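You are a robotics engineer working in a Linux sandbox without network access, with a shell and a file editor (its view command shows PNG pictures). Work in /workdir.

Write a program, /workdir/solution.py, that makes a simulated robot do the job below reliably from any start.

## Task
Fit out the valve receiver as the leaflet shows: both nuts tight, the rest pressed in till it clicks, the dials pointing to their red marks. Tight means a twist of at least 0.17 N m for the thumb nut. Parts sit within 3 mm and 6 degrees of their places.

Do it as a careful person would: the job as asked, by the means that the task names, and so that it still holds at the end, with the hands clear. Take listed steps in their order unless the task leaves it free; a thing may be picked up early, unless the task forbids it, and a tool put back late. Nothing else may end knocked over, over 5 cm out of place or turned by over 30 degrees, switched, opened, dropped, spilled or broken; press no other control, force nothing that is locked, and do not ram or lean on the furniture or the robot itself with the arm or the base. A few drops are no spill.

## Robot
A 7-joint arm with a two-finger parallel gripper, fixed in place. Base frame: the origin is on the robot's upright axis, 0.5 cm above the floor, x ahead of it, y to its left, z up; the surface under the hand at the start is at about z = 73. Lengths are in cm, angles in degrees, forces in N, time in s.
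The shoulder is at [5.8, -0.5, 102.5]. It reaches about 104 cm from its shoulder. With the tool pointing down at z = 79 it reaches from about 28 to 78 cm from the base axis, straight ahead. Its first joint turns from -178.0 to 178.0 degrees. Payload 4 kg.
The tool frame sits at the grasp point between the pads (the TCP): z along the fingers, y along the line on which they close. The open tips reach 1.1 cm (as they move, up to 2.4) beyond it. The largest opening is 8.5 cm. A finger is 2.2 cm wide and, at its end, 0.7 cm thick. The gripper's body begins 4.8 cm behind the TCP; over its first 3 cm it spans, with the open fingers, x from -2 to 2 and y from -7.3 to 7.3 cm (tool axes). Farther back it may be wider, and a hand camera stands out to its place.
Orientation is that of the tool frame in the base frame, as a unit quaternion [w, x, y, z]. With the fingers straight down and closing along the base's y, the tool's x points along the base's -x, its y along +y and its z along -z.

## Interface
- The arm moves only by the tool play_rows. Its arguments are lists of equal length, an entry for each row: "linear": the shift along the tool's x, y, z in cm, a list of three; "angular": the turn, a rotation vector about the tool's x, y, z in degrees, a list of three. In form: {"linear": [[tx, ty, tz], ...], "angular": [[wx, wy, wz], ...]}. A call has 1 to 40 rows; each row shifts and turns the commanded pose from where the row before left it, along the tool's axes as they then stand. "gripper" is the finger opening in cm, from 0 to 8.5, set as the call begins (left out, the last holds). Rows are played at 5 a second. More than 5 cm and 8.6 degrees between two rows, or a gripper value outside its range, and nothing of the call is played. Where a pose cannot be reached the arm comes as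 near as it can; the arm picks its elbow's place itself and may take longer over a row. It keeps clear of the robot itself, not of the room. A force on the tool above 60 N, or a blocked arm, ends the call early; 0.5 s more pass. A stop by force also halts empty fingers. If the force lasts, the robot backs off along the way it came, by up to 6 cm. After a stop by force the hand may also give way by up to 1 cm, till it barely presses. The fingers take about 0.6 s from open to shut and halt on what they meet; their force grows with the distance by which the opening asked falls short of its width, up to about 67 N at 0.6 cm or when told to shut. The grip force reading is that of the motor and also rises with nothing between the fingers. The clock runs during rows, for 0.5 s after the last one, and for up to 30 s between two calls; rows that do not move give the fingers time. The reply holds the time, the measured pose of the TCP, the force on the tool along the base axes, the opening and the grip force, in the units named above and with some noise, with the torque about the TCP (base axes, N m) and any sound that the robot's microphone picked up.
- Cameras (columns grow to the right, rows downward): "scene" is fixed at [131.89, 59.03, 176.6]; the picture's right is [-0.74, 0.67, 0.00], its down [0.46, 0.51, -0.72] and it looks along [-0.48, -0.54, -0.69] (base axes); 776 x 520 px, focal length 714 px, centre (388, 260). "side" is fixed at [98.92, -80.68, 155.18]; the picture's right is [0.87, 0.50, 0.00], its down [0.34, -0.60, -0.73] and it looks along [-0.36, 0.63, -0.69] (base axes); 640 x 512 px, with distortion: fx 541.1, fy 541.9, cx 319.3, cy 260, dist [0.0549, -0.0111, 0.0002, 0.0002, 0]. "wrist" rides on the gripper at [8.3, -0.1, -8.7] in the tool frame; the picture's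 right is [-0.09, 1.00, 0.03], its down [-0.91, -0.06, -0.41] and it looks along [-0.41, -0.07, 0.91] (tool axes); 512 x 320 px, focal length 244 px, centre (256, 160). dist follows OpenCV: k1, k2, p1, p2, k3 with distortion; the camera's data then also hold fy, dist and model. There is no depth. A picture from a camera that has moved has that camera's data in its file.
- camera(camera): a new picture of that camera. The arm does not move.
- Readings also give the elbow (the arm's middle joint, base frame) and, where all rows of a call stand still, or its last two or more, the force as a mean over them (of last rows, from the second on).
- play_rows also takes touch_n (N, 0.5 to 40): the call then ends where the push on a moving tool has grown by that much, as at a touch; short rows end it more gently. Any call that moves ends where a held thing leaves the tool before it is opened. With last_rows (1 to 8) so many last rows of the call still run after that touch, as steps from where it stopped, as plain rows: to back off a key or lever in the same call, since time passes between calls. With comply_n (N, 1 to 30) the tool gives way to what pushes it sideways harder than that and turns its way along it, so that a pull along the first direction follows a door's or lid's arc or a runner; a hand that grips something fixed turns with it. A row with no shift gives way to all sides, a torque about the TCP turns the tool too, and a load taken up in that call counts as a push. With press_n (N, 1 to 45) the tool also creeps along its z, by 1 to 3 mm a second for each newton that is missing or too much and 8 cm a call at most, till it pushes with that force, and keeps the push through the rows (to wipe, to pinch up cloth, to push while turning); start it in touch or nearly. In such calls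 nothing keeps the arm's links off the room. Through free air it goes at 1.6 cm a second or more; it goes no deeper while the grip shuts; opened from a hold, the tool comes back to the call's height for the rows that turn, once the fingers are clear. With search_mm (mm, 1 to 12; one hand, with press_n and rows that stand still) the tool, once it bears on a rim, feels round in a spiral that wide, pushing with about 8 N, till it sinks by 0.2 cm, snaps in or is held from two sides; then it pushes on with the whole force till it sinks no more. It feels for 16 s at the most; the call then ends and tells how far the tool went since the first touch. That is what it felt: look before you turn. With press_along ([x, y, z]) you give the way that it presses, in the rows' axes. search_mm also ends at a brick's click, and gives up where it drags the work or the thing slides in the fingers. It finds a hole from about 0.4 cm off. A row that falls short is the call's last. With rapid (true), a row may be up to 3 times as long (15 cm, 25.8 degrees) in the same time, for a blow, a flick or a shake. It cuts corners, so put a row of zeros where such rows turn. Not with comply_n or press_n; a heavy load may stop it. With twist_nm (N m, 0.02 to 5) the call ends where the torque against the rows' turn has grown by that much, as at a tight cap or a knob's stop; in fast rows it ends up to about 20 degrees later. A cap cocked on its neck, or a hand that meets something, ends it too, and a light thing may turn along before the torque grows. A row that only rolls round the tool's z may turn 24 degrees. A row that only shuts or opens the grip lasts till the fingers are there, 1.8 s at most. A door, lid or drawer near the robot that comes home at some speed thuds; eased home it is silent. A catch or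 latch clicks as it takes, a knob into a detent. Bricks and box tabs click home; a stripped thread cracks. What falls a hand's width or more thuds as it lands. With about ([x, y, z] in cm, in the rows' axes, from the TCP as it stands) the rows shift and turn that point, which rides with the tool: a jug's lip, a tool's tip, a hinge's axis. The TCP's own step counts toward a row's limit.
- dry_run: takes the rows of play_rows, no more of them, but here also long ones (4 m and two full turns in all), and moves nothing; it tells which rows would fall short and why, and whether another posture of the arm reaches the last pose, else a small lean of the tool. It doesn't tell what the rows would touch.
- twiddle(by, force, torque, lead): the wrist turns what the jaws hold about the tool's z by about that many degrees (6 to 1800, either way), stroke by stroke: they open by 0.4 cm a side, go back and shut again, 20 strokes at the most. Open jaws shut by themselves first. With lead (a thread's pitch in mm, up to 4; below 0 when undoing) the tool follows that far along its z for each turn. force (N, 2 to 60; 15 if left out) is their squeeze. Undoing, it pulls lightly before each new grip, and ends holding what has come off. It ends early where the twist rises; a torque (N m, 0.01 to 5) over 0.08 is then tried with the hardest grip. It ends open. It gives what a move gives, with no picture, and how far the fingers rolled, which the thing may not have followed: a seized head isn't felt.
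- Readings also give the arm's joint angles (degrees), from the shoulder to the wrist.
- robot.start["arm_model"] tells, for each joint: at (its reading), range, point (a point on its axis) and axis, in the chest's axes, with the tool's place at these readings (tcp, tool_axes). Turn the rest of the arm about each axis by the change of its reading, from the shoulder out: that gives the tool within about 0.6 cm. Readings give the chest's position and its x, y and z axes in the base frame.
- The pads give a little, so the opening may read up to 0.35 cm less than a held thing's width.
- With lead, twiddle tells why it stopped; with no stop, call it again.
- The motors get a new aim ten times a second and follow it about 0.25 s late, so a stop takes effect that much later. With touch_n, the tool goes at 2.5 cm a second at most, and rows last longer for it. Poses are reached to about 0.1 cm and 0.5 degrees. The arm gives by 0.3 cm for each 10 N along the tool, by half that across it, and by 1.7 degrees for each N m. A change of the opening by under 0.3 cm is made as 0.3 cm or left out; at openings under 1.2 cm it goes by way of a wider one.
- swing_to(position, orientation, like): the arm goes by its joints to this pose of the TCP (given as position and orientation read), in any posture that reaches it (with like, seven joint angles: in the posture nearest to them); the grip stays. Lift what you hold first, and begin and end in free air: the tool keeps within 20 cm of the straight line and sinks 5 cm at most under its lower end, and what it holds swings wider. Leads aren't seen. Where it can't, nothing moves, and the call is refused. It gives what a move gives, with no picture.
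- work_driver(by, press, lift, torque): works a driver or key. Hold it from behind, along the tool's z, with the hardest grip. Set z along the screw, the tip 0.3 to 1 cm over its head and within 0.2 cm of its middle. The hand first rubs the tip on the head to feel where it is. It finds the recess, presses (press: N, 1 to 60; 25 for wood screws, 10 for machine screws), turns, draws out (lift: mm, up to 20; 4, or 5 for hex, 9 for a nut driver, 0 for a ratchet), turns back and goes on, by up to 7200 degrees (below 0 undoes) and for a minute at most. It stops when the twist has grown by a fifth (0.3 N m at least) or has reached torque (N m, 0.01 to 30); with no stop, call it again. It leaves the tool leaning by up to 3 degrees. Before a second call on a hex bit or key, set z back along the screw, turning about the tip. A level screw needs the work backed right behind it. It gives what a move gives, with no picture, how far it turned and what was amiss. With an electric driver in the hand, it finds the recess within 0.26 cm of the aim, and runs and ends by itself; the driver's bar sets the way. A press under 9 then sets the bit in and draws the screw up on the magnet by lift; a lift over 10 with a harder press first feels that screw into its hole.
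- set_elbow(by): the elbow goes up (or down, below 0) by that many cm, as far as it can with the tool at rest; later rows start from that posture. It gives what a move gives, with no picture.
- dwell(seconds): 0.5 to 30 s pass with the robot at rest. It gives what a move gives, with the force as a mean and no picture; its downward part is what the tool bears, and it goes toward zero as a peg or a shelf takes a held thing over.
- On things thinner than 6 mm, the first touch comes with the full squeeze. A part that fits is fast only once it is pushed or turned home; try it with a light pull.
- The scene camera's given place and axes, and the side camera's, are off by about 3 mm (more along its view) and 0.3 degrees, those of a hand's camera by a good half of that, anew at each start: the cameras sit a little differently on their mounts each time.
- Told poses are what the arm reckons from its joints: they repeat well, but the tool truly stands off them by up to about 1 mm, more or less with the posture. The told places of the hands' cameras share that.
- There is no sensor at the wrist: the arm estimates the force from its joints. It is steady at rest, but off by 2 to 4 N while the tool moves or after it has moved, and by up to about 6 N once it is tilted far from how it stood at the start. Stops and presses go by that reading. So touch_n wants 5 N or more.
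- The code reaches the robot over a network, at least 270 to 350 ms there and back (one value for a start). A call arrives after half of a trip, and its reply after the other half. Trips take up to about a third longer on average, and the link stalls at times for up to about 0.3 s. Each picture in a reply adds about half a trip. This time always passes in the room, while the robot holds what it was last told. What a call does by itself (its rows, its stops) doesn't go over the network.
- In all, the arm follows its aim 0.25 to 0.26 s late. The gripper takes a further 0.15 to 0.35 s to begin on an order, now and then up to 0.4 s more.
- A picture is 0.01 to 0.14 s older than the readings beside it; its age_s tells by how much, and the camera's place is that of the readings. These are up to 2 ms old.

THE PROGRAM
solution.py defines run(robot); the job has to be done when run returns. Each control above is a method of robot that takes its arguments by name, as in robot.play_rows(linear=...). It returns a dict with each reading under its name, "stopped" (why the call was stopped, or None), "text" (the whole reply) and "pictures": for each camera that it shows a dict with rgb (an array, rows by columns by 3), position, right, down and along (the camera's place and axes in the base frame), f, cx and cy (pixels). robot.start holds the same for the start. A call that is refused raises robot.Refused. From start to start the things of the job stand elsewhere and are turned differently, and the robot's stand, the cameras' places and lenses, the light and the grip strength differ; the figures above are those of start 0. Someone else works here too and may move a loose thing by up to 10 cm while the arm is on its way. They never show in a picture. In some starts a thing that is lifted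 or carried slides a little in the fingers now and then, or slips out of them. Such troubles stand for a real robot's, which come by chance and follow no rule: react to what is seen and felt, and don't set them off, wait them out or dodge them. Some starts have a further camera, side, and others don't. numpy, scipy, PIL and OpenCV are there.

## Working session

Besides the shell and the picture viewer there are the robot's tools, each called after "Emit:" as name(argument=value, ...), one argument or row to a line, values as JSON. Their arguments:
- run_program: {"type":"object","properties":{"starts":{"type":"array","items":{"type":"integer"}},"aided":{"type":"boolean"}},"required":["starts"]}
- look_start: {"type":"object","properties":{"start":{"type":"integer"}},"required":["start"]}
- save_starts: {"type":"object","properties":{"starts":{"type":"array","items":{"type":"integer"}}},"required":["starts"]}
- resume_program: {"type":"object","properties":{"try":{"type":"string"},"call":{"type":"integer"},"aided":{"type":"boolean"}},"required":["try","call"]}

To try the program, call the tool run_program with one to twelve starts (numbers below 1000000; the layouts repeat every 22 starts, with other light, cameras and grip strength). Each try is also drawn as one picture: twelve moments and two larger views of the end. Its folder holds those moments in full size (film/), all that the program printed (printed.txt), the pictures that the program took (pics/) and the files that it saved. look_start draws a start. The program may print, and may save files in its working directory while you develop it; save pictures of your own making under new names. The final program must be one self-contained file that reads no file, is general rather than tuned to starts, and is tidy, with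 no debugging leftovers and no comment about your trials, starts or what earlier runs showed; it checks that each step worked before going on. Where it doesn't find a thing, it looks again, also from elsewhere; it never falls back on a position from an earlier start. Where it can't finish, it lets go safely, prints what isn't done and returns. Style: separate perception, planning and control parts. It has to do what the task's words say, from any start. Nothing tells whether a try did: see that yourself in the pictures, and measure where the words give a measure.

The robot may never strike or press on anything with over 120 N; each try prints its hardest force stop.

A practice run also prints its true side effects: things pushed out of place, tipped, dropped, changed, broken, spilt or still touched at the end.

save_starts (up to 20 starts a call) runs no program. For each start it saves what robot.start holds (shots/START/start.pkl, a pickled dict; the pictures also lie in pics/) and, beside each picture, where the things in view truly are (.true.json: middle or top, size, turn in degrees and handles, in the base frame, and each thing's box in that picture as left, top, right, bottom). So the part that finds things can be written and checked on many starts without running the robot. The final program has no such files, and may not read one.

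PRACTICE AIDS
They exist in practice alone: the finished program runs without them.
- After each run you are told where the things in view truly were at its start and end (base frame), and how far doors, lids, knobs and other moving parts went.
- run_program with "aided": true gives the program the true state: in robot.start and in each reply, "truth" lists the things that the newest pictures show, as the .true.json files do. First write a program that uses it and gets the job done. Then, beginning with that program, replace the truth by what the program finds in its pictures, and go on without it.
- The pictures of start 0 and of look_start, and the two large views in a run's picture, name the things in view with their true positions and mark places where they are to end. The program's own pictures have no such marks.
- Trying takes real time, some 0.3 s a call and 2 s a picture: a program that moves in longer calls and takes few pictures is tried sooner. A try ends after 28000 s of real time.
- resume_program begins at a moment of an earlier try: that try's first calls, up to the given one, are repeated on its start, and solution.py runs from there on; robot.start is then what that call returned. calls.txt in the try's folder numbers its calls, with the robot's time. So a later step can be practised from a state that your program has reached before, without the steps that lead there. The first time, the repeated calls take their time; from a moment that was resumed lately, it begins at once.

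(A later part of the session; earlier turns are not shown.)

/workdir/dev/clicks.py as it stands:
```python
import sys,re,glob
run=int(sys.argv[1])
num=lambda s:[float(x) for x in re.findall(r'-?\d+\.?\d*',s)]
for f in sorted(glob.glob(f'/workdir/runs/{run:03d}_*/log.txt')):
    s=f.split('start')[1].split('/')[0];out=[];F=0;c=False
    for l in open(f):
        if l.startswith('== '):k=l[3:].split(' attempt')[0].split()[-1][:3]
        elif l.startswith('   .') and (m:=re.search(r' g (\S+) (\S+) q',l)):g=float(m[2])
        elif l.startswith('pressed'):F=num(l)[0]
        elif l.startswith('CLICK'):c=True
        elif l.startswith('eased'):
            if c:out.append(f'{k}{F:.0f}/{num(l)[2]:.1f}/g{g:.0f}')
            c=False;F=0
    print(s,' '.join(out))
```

View /workdir/tmp/a.png

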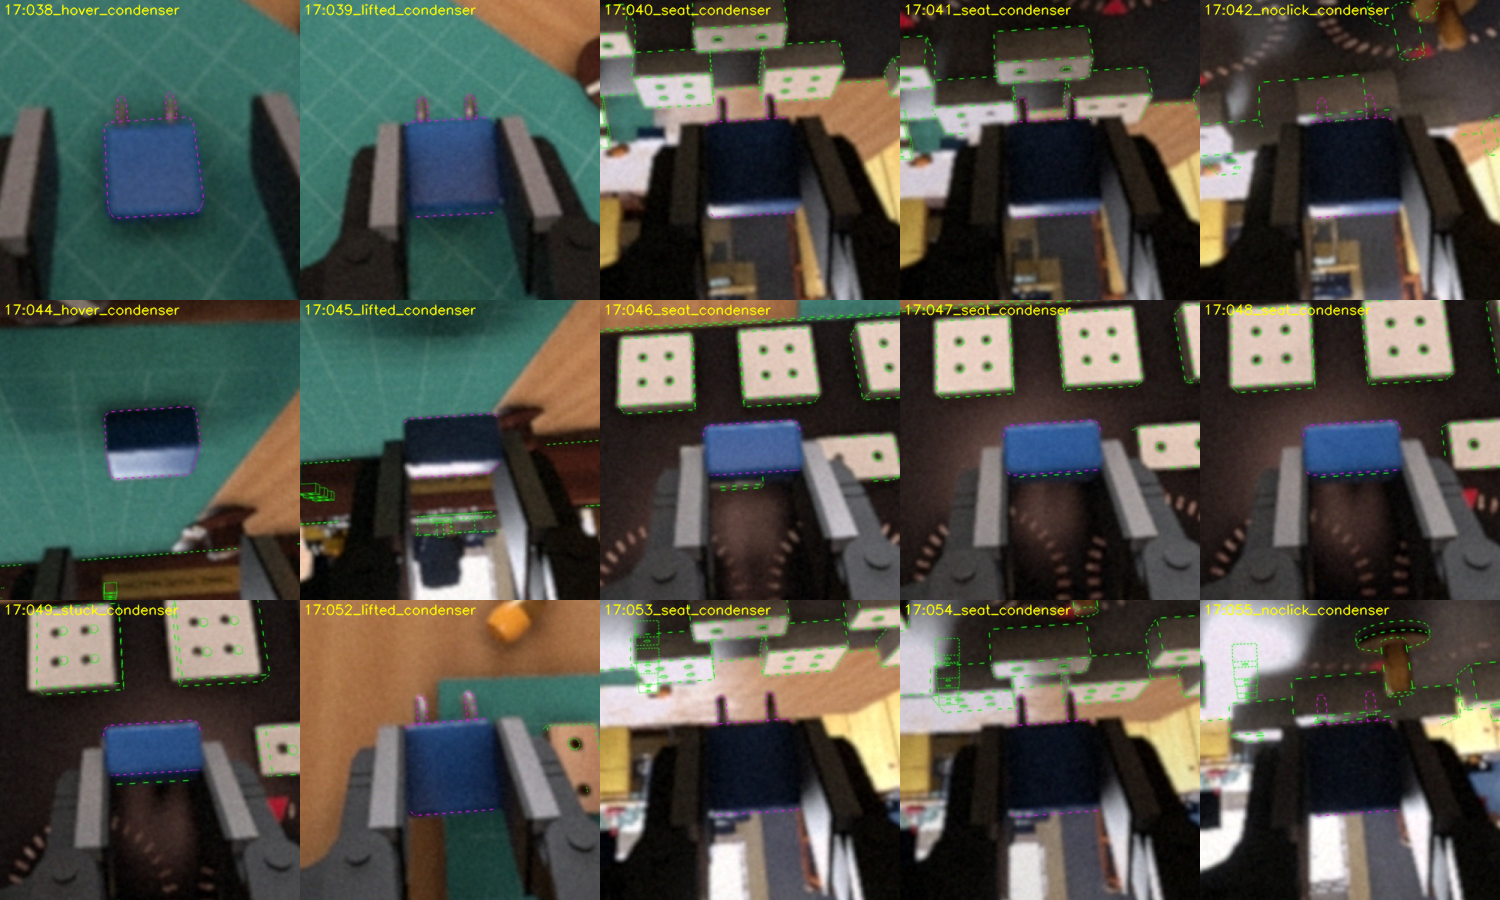

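```bash
cd /workdir && python dev/clicks.py 11; python dev/clicks.py 18; grep -h "arm was block" runs/018_*/log.txt | sed 's/.*stopped/stopped/' | cut -c1-200 | sort | uniq -c | sort -rn | head -5; grep -c "arm was block" runs/018_*/log.txt runs/010_*/log.txt | tr '\n' ' ' | sed 's/runs\///g;s/\/log.txt//g'
```

```text
0 con12/0.1/g66
16 con12/0.1/g40
17 con40/0.0/g82
29 con40/-0.0/g32
6 con30/-0.0/g41
0 con0/0.1/g67 dia20/0.2/g66 dia12/0.1/g67 lig20/0.1/g67 coi40/0.3/g67 coi30/0.2/g67 val30/0.1/g65 val0/0.0/g66 val30/0.1/g66 hor0/0.2/g67
10 con12/0.0/g58 con0/-0.0/g58 dia12/0.1/g58 dia20/0.1/g58 lig0/0.1/g58 coi20/0.1/g57 coi0/0.3/g57 val0/0.1/g58 val0/0.1/g57 val0/0.2/g58 hor30/0.2/g57
11 con30/0.1/g83 con40/0.1/g83 dia20/0.2/g83 dia20/0.1/g83 lig20/0.1/g82 coi30/0.2/g83 coi30/0.2/g83 val20/0.1/g81 val40/0.2/g82 hor0/0.2/g82
12 con40/-0.1/g41 con45/-0.1/g41 dia30/0.1/g40 dia40/-0.1/g41 lig30/-0.2/g41 coi20/0.2/g41 coi20/0.3/g40 val20/0.2/g41 val30/0.1/g40 val30/0.1/g41 hor45/-0.7/g41
16 con12/0.1/g39 con0/0.0/g40 dia30/0.1/g40 dia30/0.1/g40 lig0/0.0/g40 coi20/0.2/g40 coi40/-0.0/g39 val30/0.1/g39 val30/0.1/g40 val20/0.2/g40 hor40/-0.7/g40
17 
18 con12/0.1/g65 con12/0.1/g66 dia20/0.1/g66 dia20/-0.0/g66 lig0/0.2/g66 coi20/0.1/g65 coi20/0.0/g66 val40/0.1/g65 val20/0.2/g65 val0/0.2/g66 hor0/0.1/g66
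19 con30/0.1/g73 con20/-0.0/g73 dia0/0.1/g73 dia0/0.1/g72 lig0/0.1/g72 coi40/0.3/g73 coi40/0.1/g72 val20/0.1/g73 val40/-0.0/g73 val45/-0.1/g72 hor20/0.3/g72
20 con20/0.2/g80 con12/0.0/g80 dia40/-0.0/g79 dia30/0.1/g80 lig20/0.1/g80 coi20/0.4/g80 coi30/0.1/g79 val30/0.1/g79 val20/0.2/g78 val30/0.2/g79 hor40/0.3/g80
43 con30/0.1/g83 con30/0.1/g82 dia40/0.1/g82 dia40/0.1/g82 lig0/0.2/g82 coi45/0.1/g81 coi0/0.3/g82 val40/0.1/g83 val40/0.2/g81 val40/0.2/g82 hor30/0.3/g83
5 con45/0.1/g37 con45/0.1/g37 dia0/0.2/g37 dia12/0.2/g37 lig0/0.0/g37 coi30/0.1/g37 coi40/0.1/g37 val45/0.2/g37 val0/0.1/g36 val30/0.1/g36 hor30/0.2/g37
8 con12/0.0/g97 con12/0.1/g97 dia20/0.1/g96 dia12/-0.0/g97 lig0/0.1/g97 coi12/0.1/g96 coi12/0.1/g96 val45/0.1/g96 val30/-0.1/g96 val30/0.0/g95
      2 stopped in row 6: the arm was blocked', 'heard': 'snap', 'stops so far': 2}
      2 stopped in row 6: the arm was blocked', 'heard': 'snap', 'stops so far': 1}
      1 stopped in row 7: the arm was blocked', 'stops so far': 7}
      1 stopped in row 7: the arm was blocked', 'stops so far': 6}
      1 stopped in row 6: the arm was blocked', 'stops so far': 5}
018_start0:0 018_start10:0 018_start11:0 018_start12:0 018_start16:2 018_start17:7 018_start18:0 018_start19:1 018_start20:2 018_start43:0 018_start5:0 018_start8:0 010_start0:0 010_start1:0 010_start13:0 010_start14:1 010_start15:0 010_start16:1 010_start2:0 010_start29:0 010_start3:0 010_start31:0 010_start4:0 010_start6:0 
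```

```bash
cd /workdir && ls && wc -l src/*.py
```

```text
dev
pics
runs
shots
solution.py
src
start0
tmp
   296 src/10_geometry.py
   233 src/20_models.py
   323 src/30_vision.py
   521 src/40_perception.py
   169 src/50_space.py
   375 src/55_transfers.py
    32 src/58_groping.py
   229 src/60_control.py
   129 src/65_scout.py
   327 src/70_job.py
   118 src/90_dbg.py
  2752 total
```

```bash
cd /workdir && cat src/60_control.py
```

```text
# ======================================================================================
# Control: moving the hand
# ======================================================================================


class Trouble(Exception):
    """A step that did not work."""


class Impasse(Trouble):
    """A step that is unlikely to work when it is simply tried again."""


def rows_between(start, goal, step, angle):
    """The shifts and turns, in the tool's axes, of rows that lead evenly from one pose to another."""
    spin = turn_vector(start.R.T @ goal.R)
    count = int(max(norm(goal.t - start.t) / step, norm(spin) / angle)) + 1
    return [((goal.t - start.t) / count @ start.R @ R, spin / count)
            for R in turn(np.outer(np.arange(count) / count, spin))]


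STILL = (0 * Z, 0 * Z)
TIGHT = 0.2      # N m; what is asked of a nut, and a margin for the reading
THREAD = 2600    # more than the turn that runs a nut down its stud


class Hand:
    """The robot's controls, and what it last reported."""

    def __init__(self, robot):
        self.robot, self.arm = robot, Arm(robot.start)
        self.part = self.hold = None
        self.clicked = False
        self.note(robot.start)
        told = self.tool.inverse @ View(self.picture("wrist")).camera
        self.mount = Mount(told, told)

    def note(self, reply):
        """Takes in a reply; returns why the call was stopped, or an empty text."""
        self.tool = Pose(Rotation.from_quat(np.roll(reply["orientation"], -1)).as_matrix(), reply["position"])
        self.joints = np.array(reply["joint angles"])
        self.opening = reply["grip_width"]
        self.force = np.array(reply.get("mean force", reply["contact_force"]))
        self.torque = np.array(reply["torque"])
        self.listen(reply)
        if self.hold:
            part = self.part
            part.pose = self.tool @ self.hold.pose
            if self.opening < 0.5:
                part.last_seen, part.pose = (part.last_seen + part.middle) / 2, None
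                self.part = self.hold = None
                raise Trouble("it slipped out of the fingers")
            part.last_seen = part.middle
        return reply.get("stopped") or ""

    def listen(self, reply):
        self.clicked |= any(sound in str(reply.get("heard")) for sound in ("snap", "click"))

    def picture(self, camera):
        reply = self.robot.camera(camera=camera)
        self.listen(reply)
        return reply["pictures"][camera]

    def look(self):
        return View(self.picture("wrist"), self.mount, self.opening)

    def play(self, rows, **options):
        """Plays rows; returns why they were stopped, or an empty text."""
        options = {name: np.asarray(value).tolist() for name, value in options.items()}
        for begin in range(0, len(rows), 40):
            linear, angular = np.swapaxes(rows[begin:begin + 40], 0, 1).tolist()
            try:
                reply = self.robot.play_rows(linear=linear, angular=angular, **options)
            except self.robot.Refused as refusal:
                raise Trouble(f"a move was refused: {refusal}") from None
            if stopped := self.note(reply):
                return stopped
        return ""

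    def move(self, goal, step=3.0, angle=8.0, **options):
        """Moves straight to a pose. A stop for a thing that has left the fingers is no reason to stay."""
        for _ in range(3):
            stopped = self.play(rows_between(self.tool, goal, step, angle), **options)
            if "left the tool" not in stopped:
                break
        return stopped

    def feel_to(self, goal, step, force):
        """Moves to a pose unless something is in the way; returns whether it got there."""
        return not self.move(goal, step, touch_n=force) or norm(goal.t - self.tool.t) < step

    def grip(self, opening):
        self.play([STILL] * 2, gripper=np.clip(opening, 0, 8.5))

    def release(self, stance=None):
        """Opens the fingers as far as the stance allows and draws them off the part."""
        self.part = self.hold = None
        self.grip(stance.opening if stance else self.opening + 1)
        if stance and stance.back:
            self.move(backed(self.tool, stance.back), 1.0)
        self.move(self.tool.shifted(way_out(self.tool) * HOVER), 1.0)

    def reach_in(self, tool, back):
        """Brings the open fingers from above round a part; returns whether they got there."""
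        return all(self.feel_to(backed(tool, distance), 0.4, 7) for distance in sorted({back, 0}, reverse=True))

    def orbit(self, centre, angle, step, **options):
        """Turns about the z axis of a pose in the tool frame."""
        count = int(abs(angle) / step - 0.01) + 1
        return self.play([(0 * Z, centre.axis * angle / count)] * count, about=centre.t, **options)

    def twist(self, centre):
        """The torque on the tool about the z axis of a pose in the tool frame."""
        centre = self.tool @ centre
        return centre.axis @ (self.torque + np.cross(self.tool.t - centre.t, self.force) / 100)

    def wind(self, start, stance, span, step, limit):
        """Gives a nut one clockwise stroke and goes back to the start; returns the angle and the twist that the nut bore."""
        centre = stance.hold.pose
        self.grip(0)
        if abs(self.opening - stance.hold.width) > 0.5:
            raise Trouble("it is not between the fingers")
        if self.orbit(centre, -span, step, twist_nm=limit):
            self.orbit(centre, -4, 2)
        loaded = self.twist(centre)
        self.grip(stance.opening)
        borne = loaded - self.twist(centre)
        turned = wrap(heading(((self.tool @ centre).inverse @ start @ centre).R[:, 0]) - 90) + 90
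        log('NUT turned %.0f borne %.2f' % (turned, borne), (start @ centre).inverse((self.tool @ centre).t))  #dbg
        self.orbit(centre, turned, 20, rapid=True)
        if norm(self.tool.t - start.t) > 0.04:
            self.move(start)
        return turned, borne

    def screw_down(self, start, stance, span):
        """Turns a nut stroke by stroke; returns whether it came to a halt and bore the full twist three times."""
        step, limit, total, proofs = 8, 0.25, 0, 0
        for _ in range(80):
            turned, borne = self.wind(start, stance, span, step, limit)
            total += turned
            if borne > TIGHT and (turned < min(span, 30) or total > THREAD):
                step, proofs = 4, proofs + 1
            elif turned >= min(span - 2, 30):
                proofs = 0
            if borne <= TIGHT and turned < span - 2:
                limit = min(limit + 0.05, 0.5)
            if proofs == 3 or total > THREAD + 700:
                break
        return proofs == 3

    def swing(self, joints, halvings=3):
        """Goes to a posture by the joints; in shorter legs where the robot finds no way, and at last by rows."""
        goal = self.arm.chain(joints[None])[2][0]
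        try:
            stopped = self.note(self.robot.swing_to(
                position=goal.t.tolist(), like=joints.tolist(),
                orientation=np.roll(Rotation.from_matrix(goal.R).as_quat(), 1).tolist()))
        except self.robot.Refused:
            if halvings:
                self.swing((self.joints + joints) / 2, halvings - 1)
                return self.swing(joints, halvings - 1)
            log('!swing by rows')  #dbg
            stopped = self.move(goal)
        if "left the tool" in stopped and halvings:
            self.swing(joints, halvings - 1)
        elif stopped:
            raise Trouble(f"the arm was stopped on its way: {stopped}")

    def travel(self, room, goal, wrist_way):
        """Goes up as far as needed, swings over the goal and comes down to it, feeling its way."""
        load = self.hold.pose(self.part.shape.skin(0.8)[0]) if self.hold else np.empty((0, 3))
        for _ in range(4):
            route = room.route(self.tool, self.joints, goal, wrist_way, self.opening, load)
            if route and norm(route[0].t - self.tool.t) < 0.5:
                break
            self.move(route[0] if route else self.arm.raised(self.tool, 5))
        else:
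            raise Trouble("no clear way for the arm")
        for joints in room.swing_legs(self.joints, route[1]):
            self.swing(joints)
        if norm(goal.t - self.tool.t) > 0.5 and not self.feel_to(goal, 1.0, 12):
            self.move(self.arm.raised(self.tool, HOVER))
            raise Trouble("the hand was stopped on its way down")


class Press:
    """A push along the z axis of a pose. The arm gives under the load, so it is led the other way by as much."""

    def __init__(self, hand, place):
        self.hand, self.place, self.start, self.unloaded = hand, place, hand.tool, hand.force
        self.foot, self.axis = hand.tool.inverse(place.t), place.axis @ hand.tool.R
        self.sideways = np.eye(3) - np.outer(place.axis, place.axis)
        self.give = np.array([0.008 * unit((place.t - hand.arm.shoulder) @ self.sideways), 0 * Z])    # shift and turn per N
        self.force, self.lead = 0, 0 * self.give

    def bear(self, force, rows=(STILL,) * 3):
        lead = -self.give * force
        step = (lead - self.lead) / 3 @ self.hand.tool.R
        self.force, self.lead = force, lead
        self.hand.play([step] * 3 + list(rows), press_n=force, press_along=-self.axis, about=self.foot)

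    def measure_give(self):
        hand = self.hand
        shift = hand.tool(self.foot) - self.place.t - 0.015 * (hand.force - self.unloaded)
        given = np.array([shift, turn_vector(hand.tool.R @ self.start.R.T)]) @ self.sideways - self.lead
        self.give = np.clip(given / self.force, [[-0.025], [-0.12]], [[0.025], [0.12]])

    def wiggle(self, angle):
        """Presses lightly and turns to and fro, so that pins on the rims of their holes slide in."""
        self.bear(14, [(0 * Z, self.axis * angle / 3 * way) for way in np.repeat([1, -1, -1, 1, 0] if angle else [0], 3)])
        self.place = Pose(self.place.R, self.hand.tool(self.foot))

    def drive(self, forces):
        """Presses with one force after the other until there is a click, and eases off again."""
        hand = self.hand
        for force in forces:
            if hand.clicked or self.place.inverse(hand.tool(self.foot))[2] < -2:
                break
            if force > 45:
                hand.play([(-0.008 * (force - 45) * self.axis, 0 * Z)] * 4 + [STILL] * 3)
            elif force > self.force:
                self.bear(force)
                self.measure_give()
            log('pressed', force, self.place.inverse(hand.tool(self.foot)), turn_vector(hand.tool.R @ self.start.R.T), hand.force - self.unloaded, 'lead', self.lead.ravel())  #dbg
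        if self.force:
            self.bear(3)
        log('CLICK' if hand.clicked else 'NO CLICK', self.place.inverse(hand.tool(self.foot)), turn_vector(hand.tool.R @ self.start.R.T))  #dbg
```

```bash
cd /workdir && cat src/70_job.py
```

```text
# ======================================================================================
# Control: the job
# ======================================================================================

SNAP_FORCES = (12, 20, 30, 40, 45, 45, 55)
SILENT_FORCES = {NUT: (), TRANSFORMER: (10,)}    # for the parts that do not click
MOST_EFFORT = 21     # attempts at one part; an impasse counts as three


class Fitter:
    """Fits the parts in the leaflet's order."""

    def __init__(self, robot):
        self.hand, self.bench = Hand(robot), Bench()
        self.scout = Scout(self.hand, self.bench)

    def planner(self, part, without=()):
        return Planner(self.hand.arm, self.hand.mount.true.t, self.bench.without(without), part, self.hand.hold)

    def hover(self, stance):
        """Brings the hand, opened if it is empty, over a stance."""
        hand = self.hand
        if hand.hold:
            above = stance.tool.shifted(Z * HOVER)
        else:
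            above = backed(stance.tool, stance.back).shifted(way_out(stance.tool) * HOVER)
            hand.grip(stance.opening)
        hand.travel(self.scout.room(), above, stance.wrist_way)

    def grasp(self, part, stance):
        """Shuts the fingers on a part."""
        hand, planned = self.hand, stance.hold
        part.tried.append(stance.tool)
        self.hover(stance)
        part.pose, view = stance.part, hand.look()
        there = self.bench.confirm(part, view)
        log('hover shift', part.pose.t - stance.part.t)  #dbg
        report(self, 'hover', [view], part)  #dbg
        if not there:
            raise Trouble("it has moved")
        arrived = hand.reach_in(part.pose @ planned.pose.inverse, stance.back)
        in_hand = hand.tool.inverse @ part.pose
        if arrived:
            hand.grip(0)
        log('width', hand.opening, 'for', planned.width, 'arrived', arrived)  #dbg
        if not (arrived and 0.5 < hand.opening < planned.width + 0.6):
            hand.release(stance)
            raise Trouble("the fingers did not get hold of it")
        hold = Hold(in_hand, planned.contact, hand.opening + 0.1, np.inf, in_hand)
        if (firm := squeezed(part, hold)) and abs(hold.width - planned.width) < 0.5:
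            hold.cost, hold.expected = planned.cost, firm
        hand.part, hand.hold = part, hold

    def take(self, part, stance):
        hand = self.hand
        log('plan', 'direct' if stance.direct else 'relay', '%.1f' % stance.cost, 'lean', angle_between(stance.tool.axis, -Z).round(), stance.hold.contact, stance.opening, part.kind.name, 'back', stance.back)  #dbg
        self.grasp(part, stance)
        if not hand.feel_to(hand.tool.shifted(Z * HOVER), 0.5, 25):
            hand.release(stance)
            raise Trouble("it does not come away")
        view = hand.look()
        refit_hold(part, hand.hold, view)
        report(self, 'lifted', [view], part)  #dbg

    def lay_down(self, part, stance):
        """Leaves the held part on the ground or in a holder; it stays in the hand if it misses the holder."""
        hand = self.hand
        if not self.bench.holder_at(part.kind, stance.part):
            self.hover(stance)
            hand.feel_to(stance.tool.shifted(Z * 0.05), 0.4, 7)
            hand.release(stance)
        elif (holder := self.line_up(part, stance)) and self.insert(part, holder):
            hand.release(stance)

    def put_away(self, taken):
        """Empties the hand: at a place that suits the next grip, else at any free one, else where the part came from."""
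        hand, part = self.hand, self.hand.part
        for anyhow in (False, False, True, True):
            if hand.hold and (stance := self.planner(part).laying_down(anyhow) or anyhow and taken):
                log('laying %.1f' % stance.cost, 'anyhow' * anyhow, 'back' * (stance is taken), stance.part.t, stance.part.R[2])  #dbg
                with suppress(Trouble):
                    self.lay_down(part, stance)
                if hand.hold:
                    part.tried.append(stance.tool)
        if hand.hold:
            hand.feel_to(hand.tool.shifted(Z * (self.bench.table - hand.tool.t[2])), 0.4, 7)
            hand.release()

    def line_up(self, part, stance):
        """Brings the held part just over a seat or holder; returns the pose of that, or None if the plan no longer holds."""
        hand, bench, hold, place = self.hand, self.bench, self.hand.hold, stance.part.t
        on_base = bench.base(place).inverse @ stance.part
        self.hover(stance)
        for height in (0.8, 0.25):
            view = hand.look()
            _, slid = refit_hold(part, hold, view)
            steady = self.scout.follow([view], place) and not slid
            report(self, 'seat', [view], part)  #dbg
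            if not steady:
                return None
            seat = bench.base(place) @ on_base
            hand.move(seat.shifted(seat.axis * (part.depth + height)) @ hold.pose.inverse, 0.5, 4)
        return seat

    def insert(self, part, seat, forces=()):
        """Lowers the held part into a seat, trying spot after spot, and presses it; returns whether it found the holes."""
        def tool_at(spot, height):
            return (seat @ Pose(turn(Z * spot[2]))).shifted(mouth([*spot[:2], height]) - seat.t) @ hand.hold.pose.inverse

        hand, spot, landings, groping = self.hand, np.zeros(3), [-0.2], None
        sight = (seat.t - hand.tool(hand.mount.true.t)) @ seat.R
        mouth, hand.clicked = seat @ Pose(turn(Z * heading(sight)), Z * part.depth), False
        top = tool_at(spot, 0.2)
        for _ in range(14):
            way_down = rows_between(top, tool_at(spot, -part.depth - 0.3), 0.12, 1)
            hand.play(rows_between(hand.tool, top, 0.3, 3) + [STILL] + way_down, touch_n=11)
            press, landing = Press(hand, Pose(seat.R, part.pose.t)), mouth.inverse(part.pose.t)[2]
            surface = max(landings[-1], landing)
            at = mouth.inverse(part.pose.t)  #dbg
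            if not hand.clicked and landing > surface - ENTERED:
                press.wiggle(part.kind.play)
            *reached, height = mouth.inverse(part.pose.t)
            log('poke', spot, at, mouth.inverse(part.pose.t), 'elev %.0f' % (angle_between(sight, Z) - 90))  #dbg
            if hand.clicked or height <= surface - ENTERED:
                if self.bench.parts.index(part) in FORCE_PUSH: forces = ()  #dbg
                press.drive(forces)
                return True
            if not groping: report(self, 'stuck', [hand.look()], part)  #dbg
            groping = groping or Groping(part.kind, np.clip(0.9 * landing * norm(sight[:2]) / min(sight[2], -1), -0.3, 0.3))
            groping.missed(spot, np.r_[reached, spot[2]], height)
            landings.append(landing)
            spot = groping.next_spot(landing)
            top = tool_at(spot, surface + 0.35)
            hand.move(hand.tool.shifted(seat.axis * 1.6), 0.55)
        hand.move(hand.tool.shifted(seat.axis * HOVER))
        return False

    def may_let_go(self, part):
        """Whether the held part is in its seat after a press.

        A part that fails to click is taken out again the first time, and then left to be pressed from above.
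        """
        hand, bench, hold = self.hand, self.bench, self.hand.hold
        if bench.parts.index(part) in FORCE_PUSH: return True  #dbg
        part.presses += 1
        log('eased', bench.misfit(part).t, turn_vector(bench.misfit(part).R))  #dbg
        if hand.clicked:
            return True
        hold.expected = hold.pose @ Pose(t=Z * max(-bench.misfit(part).t[2], 0))
        view = hand.look()
        refit_hold(part, hold, view)
        bench.refit_cabinet([view], part.pose.t)
        log('noclick misfit', bench.misfit(part).t, turn_vector(bench.misfit(part).R))  #dbg
        report(self, 'noclick', [view], part)  #dbg
        return bench.is_in_seat(part) and (part.kind in SILENT_FORCES or part.presses > 1 and part.kind is not HORN)

    def seat(self, part, stance):
        """One try at getting the held part into its seat."""
        hand = self.hand
        if not (seat := self.line_up(part, stance)):
            return
        part.tried.append(stance.tool)
        if not self.insert(part, seat, SILENT_FORCES.get(part.kind, SNAP_FORCES)):
            return self.scout.check_cabinet(seat.t)
        if not self.may_let_go(part):
            hand.move(hand.tool.shifted(seat.axis * HOVER), 0.5)
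            raise Trouble("it did not go home")
        hand.release(stance)
        part.settle(hand.clicked)
        part.tried.clear()
        view = hand.look()
        self.bench.refit_cabinet([view], seat.t)
        report(self, 'done', [view], part)  #dbg

    def fetch(self, part):
        """Takes a loose part and seats it or, if it cannot be held well for that, lays it down elsewhere."""
        taken = self.planner(part).taking()
        if not taken:
            if part.effort > 2:
                self.make_room(part)
            raise Impasse("there is no way to take it")
        try:
            self.take(part, taken)
            for _ in range(2):
                if not (stance := self.hand.hold and self.planner(part).seating(taken)):
                    break
                log('seating %.1f' % stance.cost, 'lean', angle_between(stance.tool.axis, -Z).round())  #dbg
                self.seat(part, stance)
        finally:
            self.put_away(taken)

    def make_room(self, part):
        """Frees a part that cannot be taken: lays aside a neighbour that is in the way, or pushes the part along."""
        neighbours = self.bench.neighbours(part, 8)
        for other in neighbours if self.planner(part, neighbours).taking() else ():
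            self.scout.inspect(other)
            if taken := self.planner(other).taking(aside=True):
                try:
                    return self.take(other, taken)
                finally:
                    self.put_away(taken)
        if raking := part.pose and self.planner(part).raking():
            self.rake(*raking)
            part.pose = part.pose.shifted(raking[2])

    def rake(self, tool, wrist_way, shift):
        hand = self.hand
        log('!rake', shift)  #dbg
        hand.grip(0)
        hand.travel(self.scout.room(), tool.shifted(Z * HOVER), wrist_way)
        if hand.feel_to(tool, 0.4, 7):
            hand.feel_to(tool.shifted(shift), 0.3, 10)
        hand.move(hand.arm.raised(hand.tool, HOVER), 1.0)

    def tighten(self, nut):
        """Runs a nut down its stud, stroke by stroke, until it is tight."""
        hand, bench = self.hand, self.bench
        stance, span = self.planner(nut).stroke()
        log('stroke %.1f' % stance.cost, span, 'lean', angle_between(stance.tool.axis, -Z).round(), stance.hold.contact)  #dbg
        if not stance:
            raise Impasse("there is no way to turn it")
        stance.opening = min(stance.opening, stance.hold.width + 0.9)
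        on_cabinet = (bench.cabinet.inverse @ stance.tool).shifted(Z * 0.25)
        nut.tried.append(stance.tool)
        self.hover(stance)
        if not self.scout.follow([hand.look()], stance.part.t):
            raise Trouble("the cabinet has moved")
        try:
            if not hand.reach_in(bench.cabinet @ on_cabinet, stance.back):
                raise Trouble("the fingers did not get round it")
            nut.done = hand.screw_down(bench.cabinet @ on_cabinet, stance, span)
        finally:
            hand.release(stance)
        report(self, 'done',  #dbg
        self.scout.check_cabinet(stance.part.t)
        , nut)  #dbg

    def set_dial(self, dial):
        """Checks that a dial points to its mark, and turns it there if it does not."""
        hand, bench = self.hand, self.bench
        dial.pose = bench.seat(dial)
        views = self.scout.close_views(dial)
        _, dial.pose = bench.sharpen(dial, dial.pose, views, bench.screens(dial, dial.middle))
        error = heading(bench.misfit(dial).R[:, 0])
        log('!dial error %.1f' % error)  #dbg
        report(self, 'dial', views, dial)  #dbg
        dial.done = abs(error) < 4
        if not dial.done and (stance := self.planner(dial).goal.best()):
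            self.grasp(dial, stance)
            hand.orbit(hand.tool.inverse @ bench.seat(dial), -error, 2, twist_nm=0.5)
            hand.release(stance)

    def push_home(self, part):
        """Presses with the shut fingers on a part that is in its seat but not home."""
        hand = self.hand
        if not (stance := self.planner(part).pushing()):
            raise Impasse("there is no way to press it")
        part.tried.append(stance.tool)
        self.hover(stance)
        hand.clicked = False
        hand.feel_to(stance.tool.shifted(-0.3 * Z), 0.2, 8)
        Press(hand, Pose(self.bench.cabinet.R, hand.tool(stance.hold.contact))).drive(SILENT_FORCES.get(part.kind, SNAP_FORCES))
        log('!pushed', hand.tool.t - stance.tool.t, 'lean', angle_between(stance.tool.axis, -Z).round())  #dbg
        part.settle(hand.clicked or hand.tool.t[2] < stance.tool.t[2] + 0.15)
        hand.move(hand.tool.shifted(Z * HOVER), 1.0)

    def advance(self, part):
        """Looks how a part stands, and does the next thing that it needs."""
        if part.kind is DIAL and part.home:
            return self.set_dial(part)
        self.scout.inspect(part)
        part.seated = self.bench.is_in_seat(part) and part.kind is not HORN
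        if not part.seated:
            return self.fetch(part)
        log('!in seat', self.bench.misfit(part).t)  #dbg
        if part.kind is NUT:
            return self.tighten(part)
        if part.kind is TRANSFORMER and self.bench.misfit(part).t[2] < 0.5:
            part.done = True
        else:
            self.push_home(part)

    def attempt(self, part):
        part.effort += 1
        mark(self, part, part.effort)  #dbg
        try:
            self.advance(part)
        except Trouble as trouble:
            log('TROUBLE', trouble)  #dbg
            part.trouble = str(trouble)
            part.effort += 2 * isinstance(trouble, Impasse)
        except Exception:  #dbg
            import traceback; log('!CRASH', traceback.format_exc()); part.effort += 4  #dbg

    def work(self):
        """Does the steps in order. Within a step, a part that gives trouble waits for the others."""
        self.scout.survey()
        for n, part in enumerate(self.bench.parts): part.done = bool(ONLY) and n not in ONLY  #dbg
        parts = iter(self.bench.parts)
        for step in [[next(parts) for _ in step] for step in STEPS]:
            while pending := [part for part in step if not part.done and part.effort < MOST_EFFORT]:
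                self.attempt(min(pending, key=lambda part: part.effort // 3))

    def withdraw(self):
        """Leaves the hand empty and well above the bench."""
        hand = self.hand
        with suppress(Trouble):
            if hand.hold:
                hand.release()
            hand.move(hand.arm.raised(hand.tool, max(self.bench.table + 32 - hand.tool.t[2], 0)))


def run(robot):
    robot = Spy(robot)  #dbg
    fitter = Fitter(robot)
    try:
        fitter.work()
    except Trouble as trouble:
        print(f"Nothing is fitted: {trouble}.")
    except Capped:  #dbg
        return print('CAPPED', sum(part.done for part in fitter.bench.parts))  #dbg
    fitter.withdraw()
    for part in fitter.bench.parts:
        if not part.done:
            print(f"The {part.kind.name} is not done: {part.trouble}.")
```

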